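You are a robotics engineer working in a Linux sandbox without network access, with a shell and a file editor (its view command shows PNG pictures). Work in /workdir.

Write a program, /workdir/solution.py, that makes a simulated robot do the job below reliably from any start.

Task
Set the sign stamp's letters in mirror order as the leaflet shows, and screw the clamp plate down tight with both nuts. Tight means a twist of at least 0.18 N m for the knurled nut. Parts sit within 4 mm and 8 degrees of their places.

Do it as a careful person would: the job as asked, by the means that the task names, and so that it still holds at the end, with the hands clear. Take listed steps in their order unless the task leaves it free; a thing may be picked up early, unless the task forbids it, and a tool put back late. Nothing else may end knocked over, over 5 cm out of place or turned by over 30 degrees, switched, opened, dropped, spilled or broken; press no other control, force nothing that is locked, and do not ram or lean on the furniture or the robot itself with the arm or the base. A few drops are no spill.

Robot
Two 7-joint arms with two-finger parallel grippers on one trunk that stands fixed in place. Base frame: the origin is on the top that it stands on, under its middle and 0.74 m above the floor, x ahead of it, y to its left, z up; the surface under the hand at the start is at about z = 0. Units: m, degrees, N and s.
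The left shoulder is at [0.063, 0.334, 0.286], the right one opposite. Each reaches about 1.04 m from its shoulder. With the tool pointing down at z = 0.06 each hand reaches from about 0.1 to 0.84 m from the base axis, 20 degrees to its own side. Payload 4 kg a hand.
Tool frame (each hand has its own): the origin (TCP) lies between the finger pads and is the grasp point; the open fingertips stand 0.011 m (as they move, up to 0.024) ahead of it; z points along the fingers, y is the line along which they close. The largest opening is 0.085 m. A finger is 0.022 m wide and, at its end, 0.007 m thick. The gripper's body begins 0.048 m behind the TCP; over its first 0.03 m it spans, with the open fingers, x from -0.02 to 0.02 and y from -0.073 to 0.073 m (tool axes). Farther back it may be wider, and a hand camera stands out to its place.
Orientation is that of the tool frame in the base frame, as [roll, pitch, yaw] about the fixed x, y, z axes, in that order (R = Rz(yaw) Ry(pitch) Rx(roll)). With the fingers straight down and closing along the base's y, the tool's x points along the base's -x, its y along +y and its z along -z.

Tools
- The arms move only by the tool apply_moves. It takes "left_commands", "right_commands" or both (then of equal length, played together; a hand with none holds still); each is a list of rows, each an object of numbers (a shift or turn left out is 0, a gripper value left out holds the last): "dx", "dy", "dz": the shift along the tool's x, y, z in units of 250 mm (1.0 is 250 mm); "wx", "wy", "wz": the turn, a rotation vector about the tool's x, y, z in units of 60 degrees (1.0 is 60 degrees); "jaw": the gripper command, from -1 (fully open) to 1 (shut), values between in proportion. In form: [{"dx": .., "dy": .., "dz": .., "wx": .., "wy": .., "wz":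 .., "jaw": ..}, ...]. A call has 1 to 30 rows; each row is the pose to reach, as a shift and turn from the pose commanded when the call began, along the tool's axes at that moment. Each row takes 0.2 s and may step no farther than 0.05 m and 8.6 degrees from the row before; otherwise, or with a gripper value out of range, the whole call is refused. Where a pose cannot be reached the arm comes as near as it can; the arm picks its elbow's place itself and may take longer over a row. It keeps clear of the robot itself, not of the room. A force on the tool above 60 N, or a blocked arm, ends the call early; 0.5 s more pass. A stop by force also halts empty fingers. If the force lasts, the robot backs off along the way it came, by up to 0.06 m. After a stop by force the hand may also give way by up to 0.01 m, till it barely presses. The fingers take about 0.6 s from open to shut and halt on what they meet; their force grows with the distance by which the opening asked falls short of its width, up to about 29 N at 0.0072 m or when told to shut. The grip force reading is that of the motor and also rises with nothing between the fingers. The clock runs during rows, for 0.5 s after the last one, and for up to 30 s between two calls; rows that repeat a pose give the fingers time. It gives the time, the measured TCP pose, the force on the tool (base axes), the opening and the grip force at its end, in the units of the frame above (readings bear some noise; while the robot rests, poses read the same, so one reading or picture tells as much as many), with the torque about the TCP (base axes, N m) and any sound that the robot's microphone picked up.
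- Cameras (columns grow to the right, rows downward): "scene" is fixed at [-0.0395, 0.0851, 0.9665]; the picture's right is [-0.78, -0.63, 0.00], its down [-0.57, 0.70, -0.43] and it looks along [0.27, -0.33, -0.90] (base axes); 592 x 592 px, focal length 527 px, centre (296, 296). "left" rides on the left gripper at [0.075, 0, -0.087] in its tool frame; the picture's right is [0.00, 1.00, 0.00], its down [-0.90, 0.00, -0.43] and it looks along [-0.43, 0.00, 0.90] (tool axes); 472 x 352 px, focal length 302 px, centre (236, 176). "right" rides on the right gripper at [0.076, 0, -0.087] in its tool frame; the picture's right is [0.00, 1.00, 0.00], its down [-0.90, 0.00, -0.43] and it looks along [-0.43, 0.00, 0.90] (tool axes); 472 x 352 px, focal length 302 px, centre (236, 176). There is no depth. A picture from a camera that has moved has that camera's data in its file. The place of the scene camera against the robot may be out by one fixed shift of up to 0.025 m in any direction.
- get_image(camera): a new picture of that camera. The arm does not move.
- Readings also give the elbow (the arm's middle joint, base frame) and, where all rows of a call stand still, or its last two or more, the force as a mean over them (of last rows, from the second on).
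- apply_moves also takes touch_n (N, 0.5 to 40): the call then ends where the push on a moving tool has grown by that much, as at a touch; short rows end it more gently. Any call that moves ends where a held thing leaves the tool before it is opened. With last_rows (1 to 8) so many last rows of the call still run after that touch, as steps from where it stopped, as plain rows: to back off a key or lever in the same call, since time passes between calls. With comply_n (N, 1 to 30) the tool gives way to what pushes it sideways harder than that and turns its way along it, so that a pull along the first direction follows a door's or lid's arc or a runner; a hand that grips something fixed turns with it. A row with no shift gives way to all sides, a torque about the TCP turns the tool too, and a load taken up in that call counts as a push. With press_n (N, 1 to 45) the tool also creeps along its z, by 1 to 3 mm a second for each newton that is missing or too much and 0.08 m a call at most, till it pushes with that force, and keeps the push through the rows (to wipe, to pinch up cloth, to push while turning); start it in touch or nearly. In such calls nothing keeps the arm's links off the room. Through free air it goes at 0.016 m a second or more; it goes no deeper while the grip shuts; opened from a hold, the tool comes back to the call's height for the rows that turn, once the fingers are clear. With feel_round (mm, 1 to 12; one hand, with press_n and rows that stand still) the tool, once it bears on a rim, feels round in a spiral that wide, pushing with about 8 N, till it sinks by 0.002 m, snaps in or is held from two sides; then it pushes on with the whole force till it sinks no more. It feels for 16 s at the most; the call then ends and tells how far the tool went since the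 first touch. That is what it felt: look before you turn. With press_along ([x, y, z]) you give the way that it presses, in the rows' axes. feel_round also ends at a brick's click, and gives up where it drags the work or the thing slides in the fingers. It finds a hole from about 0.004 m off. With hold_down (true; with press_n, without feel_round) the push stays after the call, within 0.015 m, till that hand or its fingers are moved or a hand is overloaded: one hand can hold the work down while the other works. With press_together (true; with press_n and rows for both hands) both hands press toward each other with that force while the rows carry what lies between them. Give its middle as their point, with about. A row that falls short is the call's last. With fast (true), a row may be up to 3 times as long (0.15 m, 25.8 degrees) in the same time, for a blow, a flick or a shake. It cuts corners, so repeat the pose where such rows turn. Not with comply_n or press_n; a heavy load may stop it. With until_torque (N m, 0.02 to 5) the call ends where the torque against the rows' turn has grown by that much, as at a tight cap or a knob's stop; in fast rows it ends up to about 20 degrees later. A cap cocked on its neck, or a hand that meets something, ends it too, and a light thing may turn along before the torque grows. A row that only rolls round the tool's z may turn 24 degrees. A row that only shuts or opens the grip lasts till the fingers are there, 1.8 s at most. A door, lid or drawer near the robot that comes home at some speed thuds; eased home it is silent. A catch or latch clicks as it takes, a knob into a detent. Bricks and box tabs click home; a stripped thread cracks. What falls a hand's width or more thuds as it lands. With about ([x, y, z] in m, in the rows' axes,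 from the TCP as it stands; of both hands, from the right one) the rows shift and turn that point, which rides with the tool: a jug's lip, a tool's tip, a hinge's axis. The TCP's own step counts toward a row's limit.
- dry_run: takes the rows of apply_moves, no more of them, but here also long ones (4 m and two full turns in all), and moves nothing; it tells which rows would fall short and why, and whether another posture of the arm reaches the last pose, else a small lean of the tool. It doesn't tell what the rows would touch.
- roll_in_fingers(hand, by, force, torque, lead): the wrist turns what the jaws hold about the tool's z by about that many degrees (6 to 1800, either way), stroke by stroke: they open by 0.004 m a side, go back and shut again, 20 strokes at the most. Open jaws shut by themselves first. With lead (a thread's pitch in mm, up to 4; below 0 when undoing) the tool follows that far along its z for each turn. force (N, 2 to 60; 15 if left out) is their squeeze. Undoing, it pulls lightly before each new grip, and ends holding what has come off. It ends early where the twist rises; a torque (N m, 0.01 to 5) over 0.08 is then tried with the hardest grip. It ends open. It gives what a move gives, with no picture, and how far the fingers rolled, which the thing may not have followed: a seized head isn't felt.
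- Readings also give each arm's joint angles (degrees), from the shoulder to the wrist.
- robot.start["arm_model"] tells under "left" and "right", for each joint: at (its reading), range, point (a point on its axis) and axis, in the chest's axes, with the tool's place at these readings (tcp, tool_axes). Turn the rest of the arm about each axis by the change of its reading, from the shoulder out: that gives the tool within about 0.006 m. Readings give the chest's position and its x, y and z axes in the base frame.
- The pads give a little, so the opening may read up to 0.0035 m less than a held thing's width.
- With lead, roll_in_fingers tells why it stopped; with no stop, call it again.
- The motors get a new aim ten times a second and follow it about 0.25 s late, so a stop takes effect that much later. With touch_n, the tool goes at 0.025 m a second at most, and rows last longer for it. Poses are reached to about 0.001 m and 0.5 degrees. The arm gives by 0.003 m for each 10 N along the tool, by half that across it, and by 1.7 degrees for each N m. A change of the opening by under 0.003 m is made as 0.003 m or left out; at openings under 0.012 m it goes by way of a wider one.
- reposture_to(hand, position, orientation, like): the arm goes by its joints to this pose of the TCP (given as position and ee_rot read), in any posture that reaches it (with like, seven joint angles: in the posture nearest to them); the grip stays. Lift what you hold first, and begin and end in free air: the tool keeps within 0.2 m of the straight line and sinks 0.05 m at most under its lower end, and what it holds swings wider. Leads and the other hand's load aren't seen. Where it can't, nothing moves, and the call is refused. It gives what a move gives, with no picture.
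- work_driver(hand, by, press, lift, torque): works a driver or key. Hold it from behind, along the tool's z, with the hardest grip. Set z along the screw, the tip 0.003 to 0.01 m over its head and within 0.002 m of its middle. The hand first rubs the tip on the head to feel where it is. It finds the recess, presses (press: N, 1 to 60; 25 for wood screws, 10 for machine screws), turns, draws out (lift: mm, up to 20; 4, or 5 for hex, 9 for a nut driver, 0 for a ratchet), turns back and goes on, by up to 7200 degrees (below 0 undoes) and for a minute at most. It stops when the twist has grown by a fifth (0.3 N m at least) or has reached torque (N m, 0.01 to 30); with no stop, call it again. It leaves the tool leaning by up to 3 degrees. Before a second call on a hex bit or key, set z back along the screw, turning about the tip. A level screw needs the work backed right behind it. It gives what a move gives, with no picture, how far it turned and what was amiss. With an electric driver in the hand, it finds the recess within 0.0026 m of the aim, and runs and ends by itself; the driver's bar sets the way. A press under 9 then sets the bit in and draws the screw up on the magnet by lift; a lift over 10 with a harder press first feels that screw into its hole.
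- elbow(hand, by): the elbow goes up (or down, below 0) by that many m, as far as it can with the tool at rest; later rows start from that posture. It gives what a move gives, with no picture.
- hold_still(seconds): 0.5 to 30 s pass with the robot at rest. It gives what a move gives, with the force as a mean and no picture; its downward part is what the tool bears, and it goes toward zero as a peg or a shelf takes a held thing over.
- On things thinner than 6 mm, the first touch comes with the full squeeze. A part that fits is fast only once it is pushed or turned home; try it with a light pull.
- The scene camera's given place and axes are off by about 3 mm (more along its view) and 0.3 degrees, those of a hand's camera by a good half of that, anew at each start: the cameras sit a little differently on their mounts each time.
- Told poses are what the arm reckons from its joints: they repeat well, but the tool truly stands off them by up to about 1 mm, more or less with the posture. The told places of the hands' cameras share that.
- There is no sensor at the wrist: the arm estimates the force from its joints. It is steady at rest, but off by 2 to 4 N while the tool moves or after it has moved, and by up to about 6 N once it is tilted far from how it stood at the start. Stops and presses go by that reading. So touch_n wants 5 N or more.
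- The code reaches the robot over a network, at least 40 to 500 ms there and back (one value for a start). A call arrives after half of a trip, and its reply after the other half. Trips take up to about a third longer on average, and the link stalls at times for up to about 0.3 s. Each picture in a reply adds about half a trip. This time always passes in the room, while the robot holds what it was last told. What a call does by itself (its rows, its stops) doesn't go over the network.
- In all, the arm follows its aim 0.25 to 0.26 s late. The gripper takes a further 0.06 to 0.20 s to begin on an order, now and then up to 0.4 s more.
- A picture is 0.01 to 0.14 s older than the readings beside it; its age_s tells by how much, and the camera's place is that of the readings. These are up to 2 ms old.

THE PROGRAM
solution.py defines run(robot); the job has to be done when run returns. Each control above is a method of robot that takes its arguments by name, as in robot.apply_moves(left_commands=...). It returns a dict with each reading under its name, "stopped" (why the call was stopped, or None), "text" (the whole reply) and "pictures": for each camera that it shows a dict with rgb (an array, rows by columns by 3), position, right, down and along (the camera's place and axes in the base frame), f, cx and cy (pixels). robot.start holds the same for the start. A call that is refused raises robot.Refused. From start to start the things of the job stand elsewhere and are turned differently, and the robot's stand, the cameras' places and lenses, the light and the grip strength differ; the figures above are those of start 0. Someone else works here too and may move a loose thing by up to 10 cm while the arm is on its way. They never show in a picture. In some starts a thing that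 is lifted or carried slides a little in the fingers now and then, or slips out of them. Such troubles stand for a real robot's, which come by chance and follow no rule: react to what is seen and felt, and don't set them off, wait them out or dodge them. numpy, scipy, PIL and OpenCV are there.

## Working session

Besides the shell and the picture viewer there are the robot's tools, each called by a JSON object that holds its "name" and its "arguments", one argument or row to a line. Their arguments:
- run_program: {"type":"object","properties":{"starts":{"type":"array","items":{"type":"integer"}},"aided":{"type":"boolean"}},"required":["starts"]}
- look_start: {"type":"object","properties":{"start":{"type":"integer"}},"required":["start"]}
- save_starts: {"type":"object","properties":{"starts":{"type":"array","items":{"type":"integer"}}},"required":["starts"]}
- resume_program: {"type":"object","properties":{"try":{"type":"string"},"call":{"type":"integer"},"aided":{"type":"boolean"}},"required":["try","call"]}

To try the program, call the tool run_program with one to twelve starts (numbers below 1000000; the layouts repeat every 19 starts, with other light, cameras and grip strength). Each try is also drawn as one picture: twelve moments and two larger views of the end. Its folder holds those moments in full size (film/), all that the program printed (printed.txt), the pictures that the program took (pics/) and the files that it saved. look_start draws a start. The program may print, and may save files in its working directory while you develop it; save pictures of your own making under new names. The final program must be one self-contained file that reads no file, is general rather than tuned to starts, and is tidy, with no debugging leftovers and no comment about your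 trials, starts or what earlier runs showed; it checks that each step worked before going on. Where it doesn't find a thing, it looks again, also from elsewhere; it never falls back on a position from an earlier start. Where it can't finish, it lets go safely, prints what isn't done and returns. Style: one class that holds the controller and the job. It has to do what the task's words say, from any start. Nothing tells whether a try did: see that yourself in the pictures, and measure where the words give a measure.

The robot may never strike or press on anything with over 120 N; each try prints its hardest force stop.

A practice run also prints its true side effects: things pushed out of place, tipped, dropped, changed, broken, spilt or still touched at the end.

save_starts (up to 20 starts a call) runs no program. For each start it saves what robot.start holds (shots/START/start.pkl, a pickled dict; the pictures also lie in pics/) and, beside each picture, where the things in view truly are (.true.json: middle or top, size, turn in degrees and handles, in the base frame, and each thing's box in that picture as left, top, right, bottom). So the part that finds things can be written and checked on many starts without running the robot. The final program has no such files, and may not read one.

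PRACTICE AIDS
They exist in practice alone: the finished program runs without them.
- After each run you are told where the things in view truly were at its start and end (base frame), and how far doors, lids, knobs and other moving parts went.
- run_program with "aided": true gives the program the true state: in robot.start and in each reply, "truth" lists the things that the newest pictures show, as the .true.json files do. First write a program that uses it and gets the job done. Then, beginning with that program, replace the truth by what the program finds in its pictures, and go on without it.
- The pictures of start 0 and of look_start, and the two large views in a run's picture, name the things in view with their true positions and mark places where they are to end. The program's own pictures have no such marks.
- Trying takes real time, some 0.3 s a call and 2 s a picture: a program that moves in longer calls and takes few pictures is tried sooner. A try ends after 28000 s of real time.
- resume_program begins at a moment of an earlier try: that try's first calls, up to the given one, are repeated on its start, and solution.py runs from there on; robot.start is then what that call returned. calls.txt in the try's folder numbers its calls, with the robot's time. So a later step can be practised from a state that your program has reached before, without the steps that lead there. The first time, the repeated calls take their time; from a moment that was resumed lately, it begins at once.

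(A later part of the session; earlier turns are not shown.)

```bash
cd /workdir && cat src/50_job.py dev/dbg.py dev/build.sh dev/ed.py dev/x2.py
```

```text
    # ---------------------------------------------------------------- the job

    def measure_bed(self, view):
        """Finds the bed in a picture, where it stood or elsewhere."""
        others = [solid for thing in self.known(state=("held", "set")) for solid in self.opaque(thing)]
        pose, support, _ = self.fit([view], self.bed, self.bed.pose, level(0.002, 1), (5, 3, 2, 1.5), others)
        if support < 0.55:
            found = self.slab_in(view, "bed")
            if found is None:
                return False
            pose = min((found.pose, found.pose @ turn("z", 180)), key=lambda pose: abs(wrap(yaw_of(pose) - yaw_of(self.bed.pose))))
        self.bed.pose = pose
        return True

    def bring(self, hand, place, height, aside=0.0):
        """Carries the load to just above its place on the bed, and measures both from there."""
        load = self.held[hand]
        for _ in range(4):
            goal = self.bed.pose @ place @ inv(load.grip)
            hover = self.bed.pose @ shift(0, aside, height) @ place @ inv(load.grip)
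            if not self.travel(hand, hover, onward=goal) or not self.holds(hand):
                if not self.holds(hand):
                    return False
                continue
            view = self.look(hand)
            if not self.measure_grip(view, hand):
                return False
            if not self.measure_bed(view):
                self.lift(hand, 0.12)
                if not self.measure_bed(self.look(hand)):
                    return False
            elif self.alike(self.bed.pose @ place @ inv(load.grip), goal):
                return True
        return False

    def feel_in(self, hand, width):
        """Feels round with the load, which bears on a rim, till it sinks."""
        self.play(hand, [self.tool(hand)] * 2, press_n=8.0, feel_round=width)

    def seat_stamp(self, hand, y, index):
        """Lowers the held stamp into its row beside the last one, slides it up to that, and lets go."""
        stamp, packed = self.held[hand], shift((index + 0.5) * STAMP_WIDTH - POCKET_LENGTH / 2, y, POCKET_FLOOR)
        for gap in (0.0018, 0.0028, 0.001):
            place = shift(gap) @ packed
            if not self.bring(hand, place, 0.052):
                return False
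            self.straight(hand, shift(z=0.042) @ self.bed.pose @ place @ inv(stamp.grip), stride=0.005)
            above = self.lower(hand, self.bed.pose @ place)
            if 0.0025 < above < 0.009 and self.holds(hand):
                self.feel_in(hand, 2)
                above = (inv(self.bed.pose @ place) @ self.pose_of(stamp))[2, 3]
            if not self.holds(hand):
                return False
            if above < 0.0025:
                now = inv(self.bed.pose) @ self.pose_of(stamp)
                slide = self.bed.pose[:3, 0] * (packed[0, 3] - now[0, 3]) * (index < 5) + [0, 0, max(0.0004 - above, 0)]
                self.straight(hand, shift(*slide) @ self.tool(hand), stride=0.001, touch_n=TOUCH)
                self.let_go(hand)
                return self.check_set(hand, stamp, packed if index < 5 else place)
            self.straight(hand, shift(z=0.052 - above) @ self.tool(hand), stride=0.01)
        return False

    def check_set(self, hand, thing, place):
        """Looks whether a thing that was let go sits in its place, and notes it as set there if so."""
        thing.state, thing.place = "set", place
        view = self.look(hand)
        self.measure_bed(view)
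        others = [solid for other in self.known(state=("set",)) if other is not thing for solid in self.opaque(other)]
        pose, support, _ = self.fit([view], thing, self.pose_of(thing), [0.002, 0.001, 0.0005, 0.5, 0.5, 2], (6, 4, 2, 1.5), others)
        off = to_vector(inv(self.pose_of(thing)) @ pose)
        self.trace("check", thing.kind, thing.glyph, support, off * [1e3, 1e3, 1e3, 1, 1, 1])
        return True

    def opaque(self, thing):
        return [(self.pose_of(thing) @ pose, half) for pose, half in OPAQUE[thing.kind]]

    def set_stamp(self, glyph, y, index):
        place = shift((index - 2.5) * PITCH, y, POCKET_FLOOR)
        for _ in range(5):
            hand = self.fetch("stamp", glyph, place)
            if self.seat_stamp(hand, y, index):
                return
            if self.holds(hand):
                self.put_aside(hand, place)
        raise RuntimeError(f"the {glyph} stamp does not go in")

    def seat_plate(self, hand):
        """Lowers the held plate over the stamps and the studs, and lets go."""
        plate, place = self.held[hand], shift(z=PLATE_ON_BED)
        for _ in range(3):
            side = np.sign(carry(inv(self.bed.pose), [self.tool(hand)[:3, 3]])[0, 1] + 1e-9)
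            if not self.bring(hand, place, 0.075, 0.07 * side):
                return False
            self.straight(hand, shift(z=0.065) @ self.bed.pose @ place @ inv(plate.grip))
            self.straight(hand, shift(z=0.036) @ self.bed.pose @ place @ inv(plate.grip), stride=0.008)
            above = self.lower(hand, self.bed.pose @ place)
            for _ in range(2):
                if above > 0.0025 and self.holds(hand):
                    self.feel_in(hand, 2)
                    above = (inv(self.bed.pose @ place) @ self.pose_of(plate))[2, 3]
            if not self.holds(hand):
                return False
            if above < 0.0025:
                self.let_go(hand)
                return self.check_set(hand, plate, place)
            self.straight(hand, shift(z=0.075 - above) @ self.tool(hand), stride=0.01)
        return False

    def set_plate(self):
        place = shift(z=PLATE_ON_BED)
        for _ in range(4):
            plate = self.search(lambda: self.plate, "the clamp plate")
            if abs(wrap(yaw_of(plate.pose) - yaw_of(self.bed.pose))) > 90:
                plate.pose = plate.pose @ turn("z", 180)
            hand = self.fetch("plate", None, place)
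            if self.seat_plate(hand):
                return
            if self.holds(hand):
                self.put_aside(hand, place)
        raise RuntimeError("the clamp plate does not go on")

    def nut_place(self, hand, x):
        """The held nut's place on a stud, turned so that the wrist has room to roll both ways."""
        nut, options = self.held[hand], []
        for yaw in range(0, 360, 15):
            place = flat(x, 0, yaw, PLATE_ON_BED + PLATE_THICK)
            options.append((abs(self.to_polar(hand, self.bed.pose @ place @ inv(nut.grip))[3] - 60), yaw, place))
        return min(options)[2]

    def screw_nut(self, hand, x):
        """Sets the held nut on a stud and turns it down till it is tight."""
        nut, place = self.held[hand], self.nut_place(hand, x)
        if not self.bring(hand, place, 0.045):
            return False
        self.straight(hand, shift(z=0.018) @ self.bed.pose @ place @ inv(nut.grip), stride=0.008)
        above = self.lower(hand, self.bed.pose @ place, -0.006)
        self.trace("nut touch", above)
        self.play(hand, [self.tool(hand) @ turn("z", 20 * k) for k in range(1, 7)], press_n=4.0)
        self.trace("nut started", (inv(self.bed.pose @ place) @ self.pose_of(nut))[2, 3])
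        nut.state, nut.place, self.held[hand] = "set", place, None
        self.set_jaw(hand, 2 * NUT_RADIUS + 0.009)
        station = self.tool(hand) @ turn("z", -120)
        station[2, 3] = place[2, 3] + 0.0055 + self.fingertip(2 * NUT_RADIUS)
        for _ in range(6):
            self.play(hand, self.sweep(hand, [self.to_polar(hand, self.tool(hand)), self.to_polar(hand, station)]))
            self.state = self.robot.roll_in_fingers(hand=hand, by=1440, lead=THREAD_PITCH_MM, torque=0.28, force=15)
            self.trace("rolled", self.state["stopped"], self.state.get("fingers rolled"), self.tool(hand)[:3, 3])
            if self.state["stopped"]:
                break
        self.lift(hand, HOVER["nut"], stride=0.015)
        return self.check_set(hand, nut, place)

    def set_nut(self, x):
        place = shift(x, 0, PLATE_ON_BED + PLATE_THICK)
        for _ in range(4):
            hand = self.fetch("nut", None, place)
            if self.screw_nut(hand, x):
                return
            if self.holds(hand):
                self.put_aside(hand, place)
        raise RuntimeError("a nut does not go on")

    def do_job(self):
        self.get_ready()
        for y, glyphs in ROWS:
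            for index, glyph in enumerate(glyphs):
                self.set_stamp(glyph, y, index)
        self.set_plate()
        for x in (-STUD_X, STUD_X):
            self.set_nut(x)
        for hand in SIDE:
            if hand not in self.parked:
                self.park(hand)

    def trace(self, *words):
        pass


def run(robot):
    SignStamp(robot).do_job()


import pickle, time, traceback
np.set_printoptions(precision=2, suppress=True, linewidth=250)
def fmt(w):
    if isinstance(w,np.ndarray): return str(w.round(4 if abs(w).max()<1 else 2).tolist()) if w.shape!=(4,4) else 'P(%.4f %.4f %.4f y%.1f l%.1f)'%(*w[:3,3],yaw_of(w),min(lean_of(w),180-lean_of(w)))
    if isinstance(w,(float,np.floating)): return '%.4g'%w
    if isinstance(w,SimpleNamespace): return 'view%d'%w.number if hasattr(w,'told') else 'way(%s %s %s)'%(w.hand,fmt(w.thing),fmt(w.grasp)) if hasattr(w,'hover') else '%s:%s:%s'%(w.kind,w.glyph,w.state)
    if isinstance(w,(list,tuple)): return '['+' '.join(map(fmt,w[:6]))+']'
    return '' if callable(w) else str(w)
class Dev(SignStamp):
    def __init__(s,robot):
        s.log=open('log.txt','w'); s.depth=0; s.pics=[]; super().__init__(robot)
    def trace(s,*w):
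        s.log.write('%6.1f %s%s\n'%(s.state['t'],' '*s.depth,' '.join(map(fmt,w)))); s.log.flush()
    def view_of(s,cam,p):
        v=super().view_of(cam,p)
        q=dict(p); q['rgb']=cv2.imencode('.png',p['rgb'])[1]
        s.pics.append(dict(q,hand=cam,number=v.number,state={k:x for k,x in s.state.items() if k not in('pictures','truth','text','arm_model')},mount=dict(s.mount),tint=dict(s.table_tint),things=[dict(vars(t)) for t in s.things if t.state!='gone']))
        return v
    def play(s,h,poses,opening=None,**o):
        r=super().play(h,poses,opening,**o)
        if r or o: 
            e=to_vector(inv(poses[-1])@s.tool(h))*[1e3,1e3,1e3,1,1,1]
            s.trace('play',h,len(poses),o,'err',e.round(1),'F',np.array(s.state[h+'_force']),'w',s.opening(h),r or '',{k:v for k,v in s.state.items() if not k.startswith(('left','right','chest')) and k not in('t','text','pictures','stopped','truth')} or '')
        return r
    def measure_grip(s,view,h):
        g=s.held[h].grip; r=super().measure_grip(view,h); l=s.held[h]
        s.trace('grip',view,r,(to_vector(inv(g)@l.grip)*[1e3,1e3,1e3,1,1,1]).round(1),'sup',s.last); return r
    def measure_bed(s,view):
        g=s.bed.pose; r=super().measure_bed(view)
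        s.trace('bed',view,r,(to_vector(inv(g)@s.bed.pose)*[1e3,1e3,1e3,1,1,1]).round(1)[[0,1,5]],'sup',s.last); return r
    def fit(s,*a,**k):
        r=super().fit(*a,**k); s.last=r[1:]; return r
    def observe(s,h):
        v=super().observe(h); s.trace('observe',h,v,''.join(sorted((t.glyph or t.kind.lower())[0] for t in s.known()))); return v
    def calibrate(s,h):
        super().calibrate(h); s.trace('mount',h,(to_vector(s.mount[h])*[1e3,1e3,1e3,1,1,1]).round(2),s.last,s.bed and s.bed.pose)
    def raise_elbow(s,h,a):
        t=s.state['t']; j=s.state[h+'_joint angles']; T=s.tool(h); super().raise_elbow(h,a)
        if s.state['t']>t: s.trace('elbow',h,'dt',s.state['t']-t,j[2],'->',s.state[h+'_joint angles'][2],'moved',norm(s.tool(h)[:3,3]-T[:3,3]),s.state['stopped'] or '')
    def can_follow(s,h,p):
        r=super().can_follow(h,p)
        if not r: s.trace('DRY FAIL',h,s.to_polar(h,s.tool(h)),s.to_polar(h,p[-1]))
        return r
    def fly(s,h,goal,*a,**k):
        r=super().fly(h,goal,*a,**k)
        if not r: s.trace('FLY FAIL',h,goal)
        return r
def wrapped(name):
    def f(s,*a,**k):
        s.trace(name,*a); s.depth+=1
        try: r=getattr(SignStamp,name)(s,*a,**k)
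        finally: s.depth-=1
        if r is False: s.trace('FAILED',name)
        return r
    return f
for n in 'set_stamp set_plate set_nut take put_aside park survey reposture feel_in forget'.split()+[n for n in('seat_stamp','seat_plate','screw_nut','rescue','finish') if hasattr(SignStamp,n)]: setattr(Dev,n,wrapped(n))
def run(robot):
    s=Dev(robot); c=time.process_time()
    try: s.do_job(); print('end t',s.state['t'],'cpu %.0f'%(time.process_time()-c))
    except Exception: s.trace(traceback.format_exc()); print(traceback.format_exc()[-600:])
    finally: pickle.dump(s.pics,open('views.pkl','wb'))
#!/bin/bash
# build.sh [debug-file] : solution.py = src + optional debug tail
cd /workdir; cat src/[0-9]*.py > dev/job.py; cat dev/job.py "$@" > solution.py; python -m py_compile solution.py
H,C,P,L,F,T,G,JB='src/00_head.py','src/10_control.py','src/20_plan.py','src/30_look.py','src/35_find.py','src/37_track.py','src/40_grasp.py','src/50_job.py'
def sub(f,a,b,n=1):
    s=open(f).read(); assert a in s,(f,a); open(f,'w').write(s.replace(a,b) if n==0 else s.replace(a,b,n))
def between(f,a,b,new):
    s=open(f).read(); i=s.index(a); j=s.index(b,i+1) if b else len(s); open(f,'w').write(s[:i]+new+s[j:])

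class A(SignStamp):
    aim=None
    def rows(s,h,poses):
        if s.aim is None: return super().rows(h,poses)
        real=s.tool; s.tool=lambda h:s.aim
        try: return super().rows(h,poses)
        finally: del s.tool
    def play(s,h,poses,*a,**k):
        r=super().play(h,poses,*a,**k)
        if s.aim is not None: s.aim=poses[-1]
        return r
def run(robot):
    s=A(robot); h='left'; np.set_printoptions(precision=1,suppress=True,linewidth=220)
    st=s.from_polar(h,[-55,.43,.13,0,0,0])[0]
    s.fly(h,st); s.reposture(h,st); s.aim=st
    R=lambda a:st@turn('z',a)
    def e(): v=to_vector(s.tool(h)@inv(s.aim)); d=(s.tool(h)-s.aim)[:3,3]*1e3; return '(%4.1f %4.1f %4.1f y%4.1f)'%(*d,v[5])
    s.play(h,[R(a) for a in(-14,-28,-42,-56)])
    for n in (5,10):
        o=[]
        for k in range(6):
            s.play(h,[R(a) for a in np.linspace(-56,56,n+1)[1:]],.03); a=e(); s.play(h,[R(56)],.04); o.append(a+e())
            s.play(h,[R(a) for a in np.linspace(56,-56,n+1)[1:]]); o[-1]+=' b'+e()
        print(n,'\n'.join(o))
    s.play(h,[R(a) for a in(-42,-28,-14,0)])
    o=[]
    for k in range(14):
        G=shift(*s.random.uniform(-.03,.03,3))@st@turn('z',s.random.uniform(-8,8)); s.play(h,s.line(s.aim,G,.01)); a=e()
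        s.play(h,s.line(G,shift(z=-.02)@G,.003)); o.append(a+e())
    print('moves',' '.join(o))
    o=[];G=s.aim
    for k in range(14): s.play(h,[shift(.0003*(k+1))@G]); o.append(e())
    print('tiny',' '.join(o))
    s.play(h,s.line(s.aim,shift(z=-.01)@s.aim,.003),touch_n=6); print(e()); print(s.state['text'][-200:])
    s.state=robot.elbow(hand=h,by=.3); print('elbow',e()); s.play(h,[shift(z=.01)@s.aim]); print(e())
```

View /workdir/start0/pics/000_scene.png

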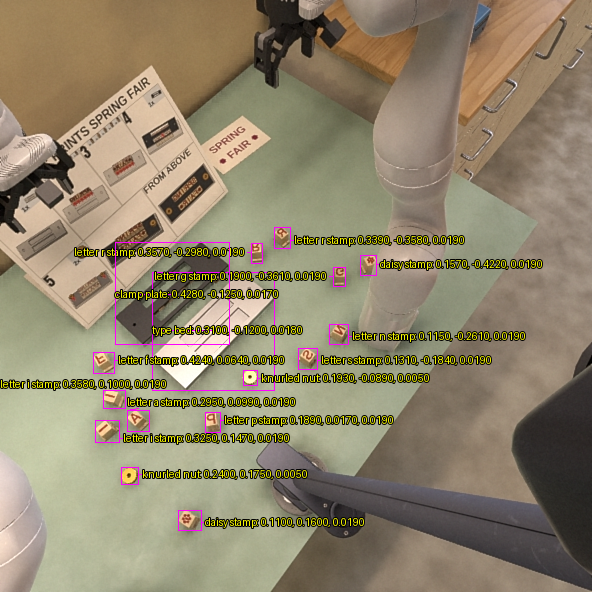

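```bash
cd /workdir && ls runs | tail -20 && ls runs/015_start0 && sed -n 1,60p runs/015_start2/log.txt | cut -c1-220 && cat dev/show.py dev/data.py | head -80
```

```text
005_start0
006_start0
007_start0
008_start0
009_start0
010_start0
011_start0
012_start1
013_start20
014_start12
014_start17
014_start2
014_start5
014_start8
014_start9
015_start0
015_start2
016_start0
017_start0
018_start0
calls.txt
film
film.png
log.txt
pics
printed.txt
solution.py
views.pkl
   3.8 survey
   3.8  park right
  10.9  observe left view3 AGIPp
  14.4  observe left view4 AFGIINPdp
  16.9  observe left view5 AFGIINPddp
  19.8  observe left view6 AFGIINPddnp
  22.7  observe left view7 AFGIINPddnp
  22.7  park left
  28.0  observe right view8 AFGIINPRSddnnp
  30.5  observe right view9 AFGIINPRRSddnnp
  33.0  observe right view10 AFGIINPRRSddnnp
  38.8 elbow right dt 2.7 -117.7 -> -172.5 moved 0.0003742 
  38.8 observe right view11 AFGIINPRRSddnnp
  44.2 elbow right dt 1.3 -149.8 -> -159.5 moved 0.0001732 
  44.2 observe right view12 AFGIINPRRSddnnp
  49.5 elbow right dt 1.3 -150.8 -> -161.6 moved 0.0001 
  49.5 observe right view13 AFGIINPRRSddnnp
  49.5 mount right [2.01, -1.39, 0.54, 0.02, 0.01, -0.02] [0.9764 590] P(0.2991 0.0474 0.0000 y-89.2 l0.0)
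  49.5 park right
  59.1 elbow left dt 1.7 -26 -> -3.3 moved 0.0001 
  59.1 observe left view14 AFGIINPRRSddnnp
  64.9 elbow left dt 1.7 -28.4 -> -3.2 moved 0.0002236 
  64.9 observe left view15 AFGIINPRRSddnnp
  70.8 elbow left dt 1.8 -28.2 -> -3.5 moved 0.0003317 
  70.8 observe left view16 AFGIINPRRSddnnp
  70.8 mount left [2.8, 0.79, 1.23, 0.16, -0.13, -0.11] [0.9742 545] P(0.2977 0.0481 0.0000 y-89.3 l0.0)
  70.8 set_stamp G 0.021 0
  70.8  park left
  79.8  observe right view17 AFGIINPRRSddnnp
  79.8  take way(right stamp:G:loose P(0.1101 0.0942 0.0410 y170.5 l0.0))
  83.7   play right 11 {'touch_n': 8.0} err [0.7, 0.3, 0.4, -0.2, 0.1, -0.3] F [0.0, -1.1, 0.2] w 0.0364  
  87.7  seat_stamp right 0.021 0
  90.8   grip view18 True [-0.6, -0.3, 0.3, 0.1, -0.5, 0.1] sup [0.8594 122]
  90.8   bed view18 True [1.3, 1.0, 0.3] sup [0.976 125]
  95.7   play right 15 {'touch_n': 6.0} err [0.2, -0.5, -0.6, 0.0, 0.2, -0.3] F [-0.4, -1.1, 1.7] w 0.022  
  96.7   play right 2 {'touch_n': 6.0} err [-0.2, 0.1, 0.2, 0.0, 0.0, -0.0] F [0.1, -1.4, 0.4] w 0.022  
 100.3   bed view19 True [-0.1, 0.2, -0.1] sup [0.9998 159]
 100.3   check stamp G 0.7245 [-0.7231, -0.2466, -0.0511, 0.2338, -0.0999, 0.6386]
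 100.3 set_stamp N 0.021 1
 103.9  observe right view20 AFIINPRRSddnnp
 103.9  take way(right stamp:N:loose P(0.3113 -0.1700 0.0410 y-178.2 l0.0))
 107.9   play right 10 {'touch_n': 8.0} err [-0.8, 0.2, 0.5, -0.0, -0.1, -0.0] F [-0.7, -1.9, 1.7] w 0.036  
 111.6  seat_stamp right 0.021 1
 115.0   grip view21 True [0.8, 0.0, -0.1, -0.0, -0.3, 0.1] sup [0.9245 141]
 115.0   bed view21 True [0.4, -0.2, 0.1] sup [0.9254 134]
 119.9   play right 15 {'touch_n': 6.0} err [-0.6, 0.1, -7.3, -0.2, -0.1, 0.1] F [0.2, -1.1, 0.0] w 0.022 stopped in row 15 (right hand): the force on the tool changed by as much as was asked; the commanded pose now lies
 119.9   feel_in right 2
 122.4    play right 2 {'press_n': 8.0, 'feel_round': 2} err [0.4, -0.2, 7.6, 0.3, 0.1, -0.1] F [-0.4, -0.4, -0.2] w 0.022 stopped in row 2 (right hand): it sank and bears again, or is held from two sides; the commanded 
 123.6   play right 3 {'touch_n': 6.0} err [-0.3, -0.1, -0.4, -0.1, 0.0, -0.0] F [0.1, -0.8, 0.7] w 0.022  
 127.1   bed view22 True [-0.3, -0.1, -0.1] sup [0.9937 159]
 127.1   check stamp N 0.781 [-0.8189, -0.0745, 0.1016, 0.0818, -0.0699, 0.596]
 127.1 set_stamp I 0.021 2
 129.4  observe right view23 AFIIPRRSddnnp
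 129.4  take way(right stamp:I:loose P(0.3210 0.2640 0.0410 y85.9 l0.0))
 133.4   play right 11 {'touch_n': 8.0} err [-0.9, 0.0, 1.5, 0.2, 0.0, 0.1] F [-0.4, -1.0, 2.1] w 0.036  
 137.3  seat_stamp right 0.021 2
 139.3   grip view24 True [0.2, 0.4, -1.2, 0.1, -0.2, -0.0] sup [0.881 101]
 139.3   bed view24 True [0.6, -0.0, 0.1] sup [0.9237 131]
 144.2   play right 15 {'touch_n': 6.0} err [0.5, 0.2, -0.1, 0.2, -0.1, 0.1] F [0.4, -0.3, 1.8] w 0.022  
 145.2   play right 2 {'touch_n': 6.0} err [-0.2, -0.2, 0.3, -0.0, 0.1, -0.0] F [0.4, -0.8, 0.7] w 0.022  
import sys,pickle,cv2,numpy as np
def show(V,idx,cols=3,scale=1.3,out='dev/a.png'):
    ims=[]
    for i in idx:
        im=V[i]['rgb'][...,::-1]; im=cv2.resize(im,(int(472*scale),int(352*scale)),interpolation=cv2.INTER_CUBIC)
        cv2.putText(im,f"{i} {V[i].get('tag','')}",(4,14),0,.5,(255,255,0),1); ims.append(im)
    while len(ims)%cols: ims.append(np.zeros_like(ims[0]))
    cv2.imwrite(out,np.vstack([np.hstack(ims[i:i+cols]) for i in range(0,len(ims),cols)]))
if __name__=='__main__':
    V=pickle.load(open(sys.argv[1]+'/views.pkl','rb'))
    if len(sys.argv)==2: print([(i,v.get('tag')) for i,v in enumerate(V)])
    else: show(V,eval(sys.argv[2]),int(sys.argv[3]),float(sys.argv[4]))
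import sys,pickle,glob,json; sys.path.insert(0,'/workdir/dev')
from job import *
np.set_printoptions(precision=3,suppress=True,linewidth=200)
LAY=json.load(open('/workdir/dev/layouts.json'))
def sets(pat='/workdir/runs/01[2-4]*'):
    for d in sorted(glob.glob(pat)):
        s=int(d.split('start')[1]); yield s,pickle.load(open(d+'/views.pkl','rb')),LAY[str(s%19)]
def tpose(t): return flat(*t['centre'][:2],t['yaw'],t['foot_top_z'][0])
class Fake:
    def __init__(s,st): s.start=st
def job_for(V):
    J=SignStamp(Fake(V[0]['state'])); W=[]
    for k in range(2):
        W=[]
        for v in V:
            J.state=v['state']; w=J.view_of(v['hand'],v); w.tag=v['tag']; w.rgb=v['rgb']; W.append(w)
    return J,W
NS=SimpleNamespace
LEVEL=lambda a,b:[a,a,0,0,0,b]
def calibrate(J,W,L,show=False):
    out=[]
    for h in SIDE:
        c=[w for w in W if w.tag=='calib' and w.camera==h]
        p,sup,n=J.fit(c,NS(kind='bed'),tpose(L[0]),LEVEL(.005,3),(6,4,3,2,2,1.5,1.5),calibrate=True); out.append(p)
        if show: print(h,(to_vector(J.mount[h])*[1e3,1e3,1e3,1,1,1]).round(2),(to_vector(inv(tpose(L[0]))@p)*[1e3,1e3,1e3,1,1,1]).round(2),round(sup,2),n)
    return out
def draw(J,w,thing,pose,zoom=3,half=None,others=()):
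    e=J.outline(thing.kind,getattr(thing,'glyph',None)); P,px,ac,cl=J.match_edges(w,e,pose,1.5,[*others,*[(pose@a,b) for a,b in OPAQUE.get(thing.kind,())]])
    im=cv2.resize(w.rgb[...,::-1],None,fx=zoom,fy=zoom,interpolation=cv2.INTER_CUBIC)
    for u,m,c in zip(J.project(w,carry(pose,P)),px,cl): cv2.circle(im,tuple(((u*zoom-.5)*16).astype(int).tolist()),14,(255,0,0) if c>.3 and norm(u-m)<1 else (0,255,255),-1,cv2.LINE_AA,4)
    if half:
        c=(J.project(w,carry(pose,[[0,0,e[:,2].max()/2]]))[0]*zoom).astype(int); im=cv2.getRectSubPix(im,(half*2*zoom,half*2*zoom),(float(c[0]),float(c[1])))
    return im
def sheet(ims,cols,name='a'):
    ims=list(ims)
    while len(ims)%cols: ims.append(ims[0]*0)
    cv2.imwrite(f'/workdir/dev/{name}.png',np.vstack([np.hstack(ims[i:i+cols]) for i in range(0,len(ims),cols)]))
```

View /workdir/runs/015_start2/film.png

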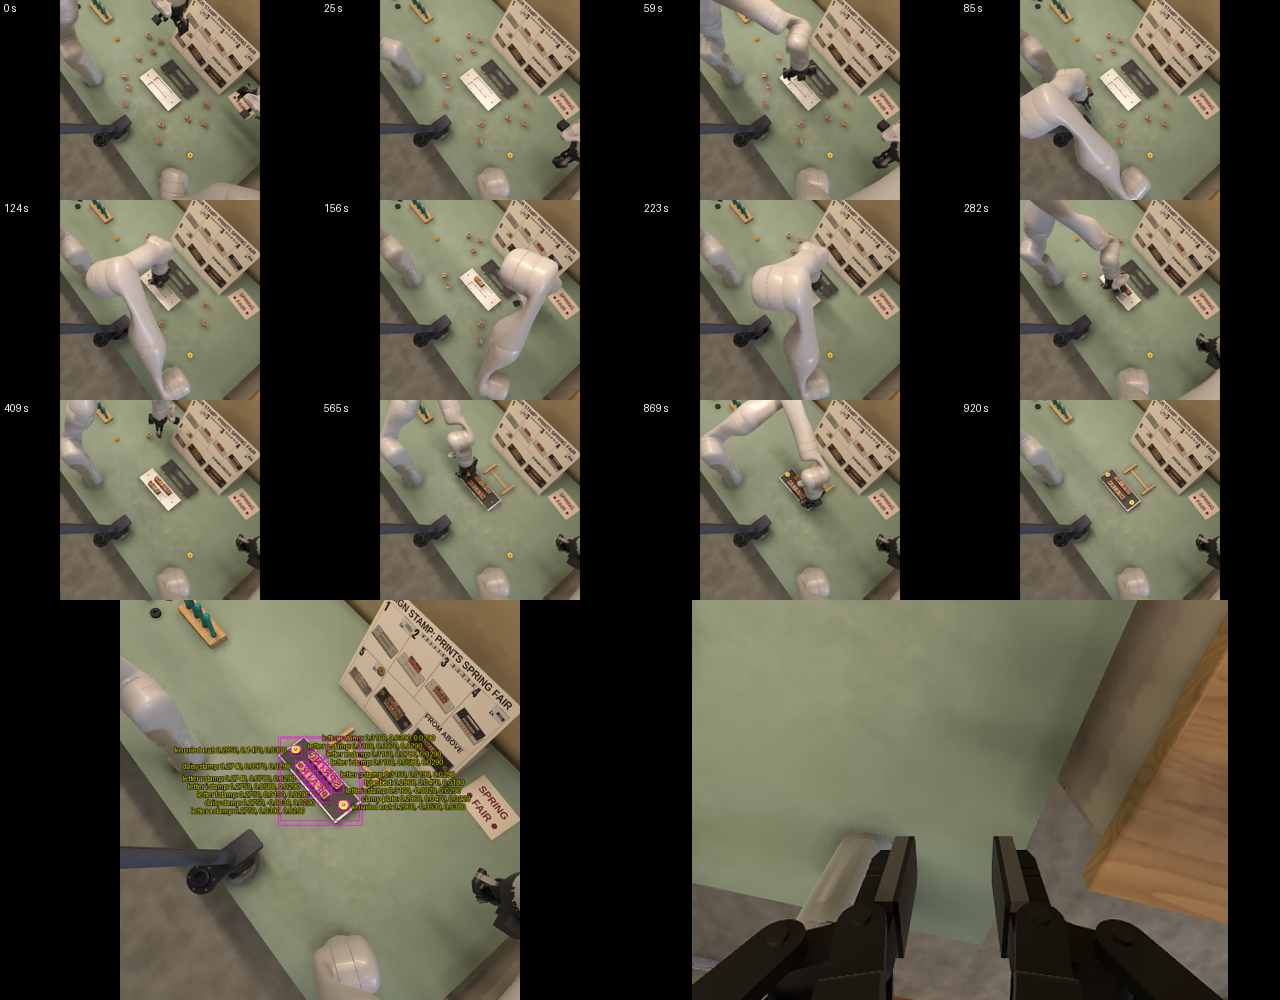

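```bash
cd /workdir && grep -n "set_plate" -A 70 runs/015_start2/log.txt | cut -c1-200 | head -70; cat dev/x1.py; cat runs/017_start0/printed.txt | cut -c1-220 | head -60
```

```text
172: 448.1 set_plate
173- 450.2  observe left view53 nnp
174- 450.2  take way(left plate:None:loose P(0.4180 0.0269 0.0260 y88.5 l0.0))
175- 454.5   play left 11 {'touch_n': 8.0} err [0.0, 0.6, -0.3, 0.1, -0.2, 0.0] F [-0.5, -0.6, 0.2] w 0.0852  
176- 458.9  seat_plate left
177- 460.3   grip view54 True [0.1, -0.2, 0.7, -0.1, 0.4, -0.0] sup [0.9195 264]
178- 460.3   bed view54 True [0.1, -0.8, 0.0] sup [0.8201 113]
179- 465.6   play left 13 {'touch_n': 6.0} err [0.1, -0.0, -19.2, -0.0, 0.1, -0.1] F [-0.4, 0.6, -0.1] w 0.082 stopped in row 8 (left hand): the force on the tool changed by as much as was asked; the 
180- 465.6   feel_in left 2
181- 469.7    play left 2 {'press_n': 8.0, 'feel_round': 2} err [-0.8, 0.7, 17.6, 0.2, 0.3, 0.4] F [-1.5, 0.0, -0.2] w 0.082 stopped in row 2 (left hand): it sank and bears again, or is held from two 
182- 473.7   bed view55 True [-0.2, 0.5, 0.0] sup [0.9775 108]
183- 473.7   check plate None 0.9214 [0.5366, -0.0761, -0.1373, -0.0694, 0.5011, -0.3426]
184- 473.7 set_nut -0.1
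185- 477.4  observe left view56 nn
186- 477.4  take way(left nut:None:loose P(0.2994 0.4510 0.0265 y90.0 l0.0))
187- 481.4   play left 10 {'touch_n': 8.0} err [0.2, 0.2, 0.0, 0.0, -0.0, -0.2] F [-0.9, 0.0, 0.1] w 0.0388  
188- 485.4  screw_nut left -0.1
189- 488.4   grip view57 True [-0.2, -0.5, 0.2, -1.5, -0.0, 0.0] sup [0.8931 69]
190- 488.4   bed view57 True [0.0, -0.7, 0.1] sup [0.8407 100]
191- 492.0   play left 5 {'touch_n': 6.0} err [-0.1, -0.3, 0.2, 0.1, 0.3, -0.1] F [-1.4, 0.6, 0.4] w 0.0256 stopped in row 5 (left hand): the force on the tool changed by as much as was asked; the com
192- 492.0   nut touch 0.005759
193- 495.8   play left 6 {'press_n': 4.0} err [1.2, -0.1, 0.7, -0.0, 0.2, 0.1] F [-2.7, -0.3, 1.6] w 0.024  
194- 495.8   nut started 0.005094
195- 565.3   rolled None 1000 [0.2966, 0.1472, 0.0525]
196- 568.1   play left 11 {} err [-1.8, -0.8, 1.5, -0.3, 0.1, -37.1] F [-0.2, -0.3, -0.5] w 0.0392 out of reach 
197- 627.6   rolled None 700 [0.2947, 0.1472, 0.0526]
198- 629.9   play left 8 {} err [-2.6, -0.4, 1.1, -0.2, -0.1, -37.0] F [-0.6, 0.6, 0.0] w 0.0376 out of reach 
199- 682.0   rolled the twist at the wrist rose to the torque asked for 401 [0.2944, 0.1484, 0.0549]
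200- 683.7   bed view58 True [-0.1, -1.1, 0.4] sup [1 47]
201- 683.7   check nut None 0.8594 [0.0152, -0.2867, -0.0306, -0.0101, 0.0143, 0.0]
202- 683.7 set_nut 0.1
203- 687.5  observe left view59 n
204- 687.5  take way(left nut:None:loose P(0.2019 -0.3061 0.0266 y-120.0 l20.0))
205- 691.7   play left 11 {'touch_n': 8.0} err [-1.1, 0.2, 0.0, -0.1, -0.0, 0.4] F [0.2, -0.5, -0.6] w 0.0396  
206- 695.6  put_aside left P(0.1000 0.0000 0.0250 y0.0 l0.0)
207- 697.0   observe left view60 
208- 697.0   grip view60 True [-0.9, 0.6, -3.0, -0.5, -0.3, 0.0] sup [0.7963 54]
209- 701.0   play left 10 {'touch_n': 6.0} err [-0.5, 0.5, -0.7, 0.1, 0.2, 0.1] F [-0.2, -1.1, 1.1] w 0.024  
210- 704.5   observe left view61 n
211- 706.5  observe left view62 n
212- 706.5  take way(left nut:None:loose P(0.2308 -0.2438 0.0265 y-120.0 l0.0))
213- 710.4   play left 10 {'touch_n': 8.0} err [-0.1, 0.2, -0.4, 0.2, 0.3, 0.1] F [-0.7, -0.9, 1.4] w 0.0372  
214- 714.0  screw_nut left 0.1
215- 718.1   grip view63 True [0.1, 0.5, 1.4, 0.9, -0.1, -0.0] sup [0.7824 65]
216- 718.1   bed view63 True [-0.4, 0.4, -0.0] sup [0.9165 94]
217- 721.4   play left 5 {'touch_n': 6.0} err [-1.0, -0.3, -6.8, 0.0, 0.1, -0.2] F [-0.8, -0.3, 0.7] w 0.024 stopped in row 5 (left hand): the force on the tool changed by as much as was asked; the co
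218- 721.4   nut touch 0.01279
219- 725.2   play left 6 {'press_n': 4.0} err [0.6, 0.4, 6.5, 0.0, 0.2, 0.5] F [-4.2, -1.0, 3.6] w 0.024  
220- 725.2   nut started 0.006306
221- 794.9   rolled None 990 [0.2974, -0.0517, 0.0517]
222- 797.6   play left 12 {} err [0.3, -1.3, 2.9, 0.0, 0.2, -60.4] F [-0.6, 0.5, 0.0] w 0.0392 out of reach 
223- 869.0   rolled None 880 [0.2972, -0.0523, 0.0493]
224- 870.7   play left 10 {} err [0.3, 0.3, 4.6, -0.1, -0.2, -61.6] F [-0.8, 0.3, 0.7] w 0.0396 out of reach 
225- 910.3   rolled the twist at the wrist rose to the torque asked for 247 [0.2948, -0.0532, 0.0494]
226- 911.9   bed view64 True [-0.3, 0.7, -1.1] sup [0.7033 111]
227- 911.9   check nut None 0.8302 [0.32, 2.23, -0.22, -0.12, 0.02, 0.0]
228- 911.9 park left
229- 915.0  elbow left dt 3.1 -65.1 -> -5.6 moved 0.0002449 

def run(robot):
    s=SignStamp(robot); h='left'; np.set_printoptions(precision=2,suppress=True,linewidth=200)
    T=s.tool(h)
    s.set_jaw(h,.035)
    st=flat(*T[:2,3],yaw_of(T@DOWN),.025+.003+s.fingertip(.026))@DOWN@turn('z',-60)
    R=lambda a:st@turn('z',a)
    def rd(goal):
        e=to_vector(inv(goal)@s.tool(h)); return '%5.1f %5.2f w%.1f'%(e[5],s.state[h+'_moment'][2],s.opening(h)*1e3)
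    def ang(): return to_vector(inv(st)@s.tool(h))[5]
    def back(to):
        a=ang(); s.play(h,[R(a)]+[R(x) for x in np.linspace(a,to-6,int(abs(a-to+6)/22)+2)[1:]]+[R(to-6),R(to)],.035)
    for k in range(21):
        back(-55); s.set_jaw(h,0)
        A=s.tool(h); P=[A@turn('z',x) for x in (20,42,64,84,98,106,110,110)]
        r=s.play(h,P); a=rd(P[-1]); s.set_jaw(h,.035); print(k,'t%.0f'%s.state['t'],a,'|',rd(P[-1]),((s.tool(h)-st)[:3,3]*1e3).round(1),round(s.state[h+'_joint angles'][2]),r or '')
    for jaw in (.035,0,0):
        back(-10); s.set_jaw(h,jaw); A=s.tool(h); o=[]
        for x in range(10):
            G=s.tool(h)@turn('z',2); s.play(h,[G]*2); o.append(rd(G))
        print(jaw,' |'.join(o)); s.set_jaw(h,.035)
    back(-30); s.state=robot.roll_in_fingers(hand=h,by=60,lead=1,torque=.28,force=15); print(s.state['stopped'],s.state.get('fingers rolled'),s.state['t'])
    s.lift(h,.07); robot.get_image(camera=h)
0 t520  -0.1 -0.21 w26.0 |  -0.2 -0.19 w34.9 [0.5 0.1 0.2] -12 
1 t528   0.3 -0.12 w23.9 |   0.3 -0.23 w35.1 [ 0.5  1.3 -0.1] -12 
2 t536  -0.0  0.05 w26.0 |  -0.0 -0.11 w34.9 [ 0.5  1.7 -0.1] -7 
3 t543  -0.1  0.08 w23.9 |  -0.1  0.05 w35.1 [-1.1  0.6 -0.1] -8 
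4 t551   0.3 -0.15 w26.0 |   0.4 -0.14 w34.9 [-0.4 -3.8  1.1] -9 
5 t558   0.1 -0.15 w23.9 |   0.1 -0.17 w35.1 [-1.2 -1.8 -0.5] -9 
6 t566  -0.3 -0.05 w26.0 |  -0.3 -0.07 w34.9 [ 0.1 -0.5  0.3] -10 
7 t573   0.2  0.09 w23.9 |   0.2 -0.04 w35.1 [ 1.3  2.8 -0.5] -10 
8 t581  -0.2 -0.13 w26.0 |  -0.0 -0.16 w34.9 [ 0.9  2.5 -0.1] -10 
9 t589  -0.3  0.00 w23.9 |  -0.3 -0.01 w35.1 [ 0.   1.5 -0.5] -10 
10 t596  -0.0  0.18 w26.0 |   0.0  0.17 w34.9 [-0.9  0.1  0.3] -9 
11 t604   0.2  0.12 w23.9 |   0.2  0.16 w35.1 [-0.5 -4.6  0.8] -8 
12 t611  -0.4  0.01 w26.0 |  -0.3 -0.12 w34.9 [ 0.   0.3 -0.5] -9 
13 t618  -0.1 -0.09 w23.9 |  -0.1  0.06 w35.1 [-0.2  0.3 -0.2] -8 
14 t625   0.5 -0.10 w26.0 |   0.1 -0.08 w34.9 [ 1.  -0.5 -0.1] -11 
15 t632   0.4 -0.18 w23.9 |   0.2  0.06 w35.1 [-1.2  0.2  0.7] -12 
16 t640   0.5 -0.20 w26.0 |   0.4  0.01 w34.9 [ 0.6  0.7 -0.5] -8 
17 t647   0.4  0.03 w23.9 |   0.5 -0.12 w35.1 [ 0.6 -0.7  0.3] -7 
18 t654   0.1 -0.41 w24.8 |   0.1 -0.19 w34.9 [-0.3  0.  -0.4] -8 
19 t661   0.2 -0.13 w24.8 |  -0.3  0.06 w34.9 [0.  0.1 0.1] -11 
20 t669   0.3 -0.08 w24.8 |  -0.2 -0.10 w34.9 [-0.5 -0.1 -0.2] -7 
0.035  -0.0 -0.09 w34.9 | -0.1 -0.02 w34.9 | -0.0  0.15 w34.9 |  0.2 -0.12 w34.9 | -0.1  0.00 w34.9 | -0.2 -0.03 w34.9 |  0.2 -0.13 w34.9 | -0.0 -0.04 w34.9 | -0.0 -0.07 w34.9 | -0.0  0.06 w34.9
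0  -0.5 -0.04 w26.0 |  0.2  0.17 w26.0 | -0.1  0.17 w26.0 | -0.0  0.15 w26.0 |  0.2  0.20 w25.6 |  0.2 -0.14 w25.6 | -0.3 -0.09 w25.6 |  0.4 -0.21 w25.2 | -0.3 -0.20 w25.2 |  0.3 -0.08 w24.8
0  -0.2  0.20 w26.0 | -0.2 -0.09 w26.0 | -0.0 -0.05 w26.0 |  0.2  0.12 w26.0 |  0.2 -0.01 w25.6 |  0.1 -0.16 w25.6 | -0.3 -0.10 w25.6 |  0.1 -0.17 w25.2 |  0.2 -0.17 w25.2 |  0.1  0.04 w24.8
None 60.0 727.0
```

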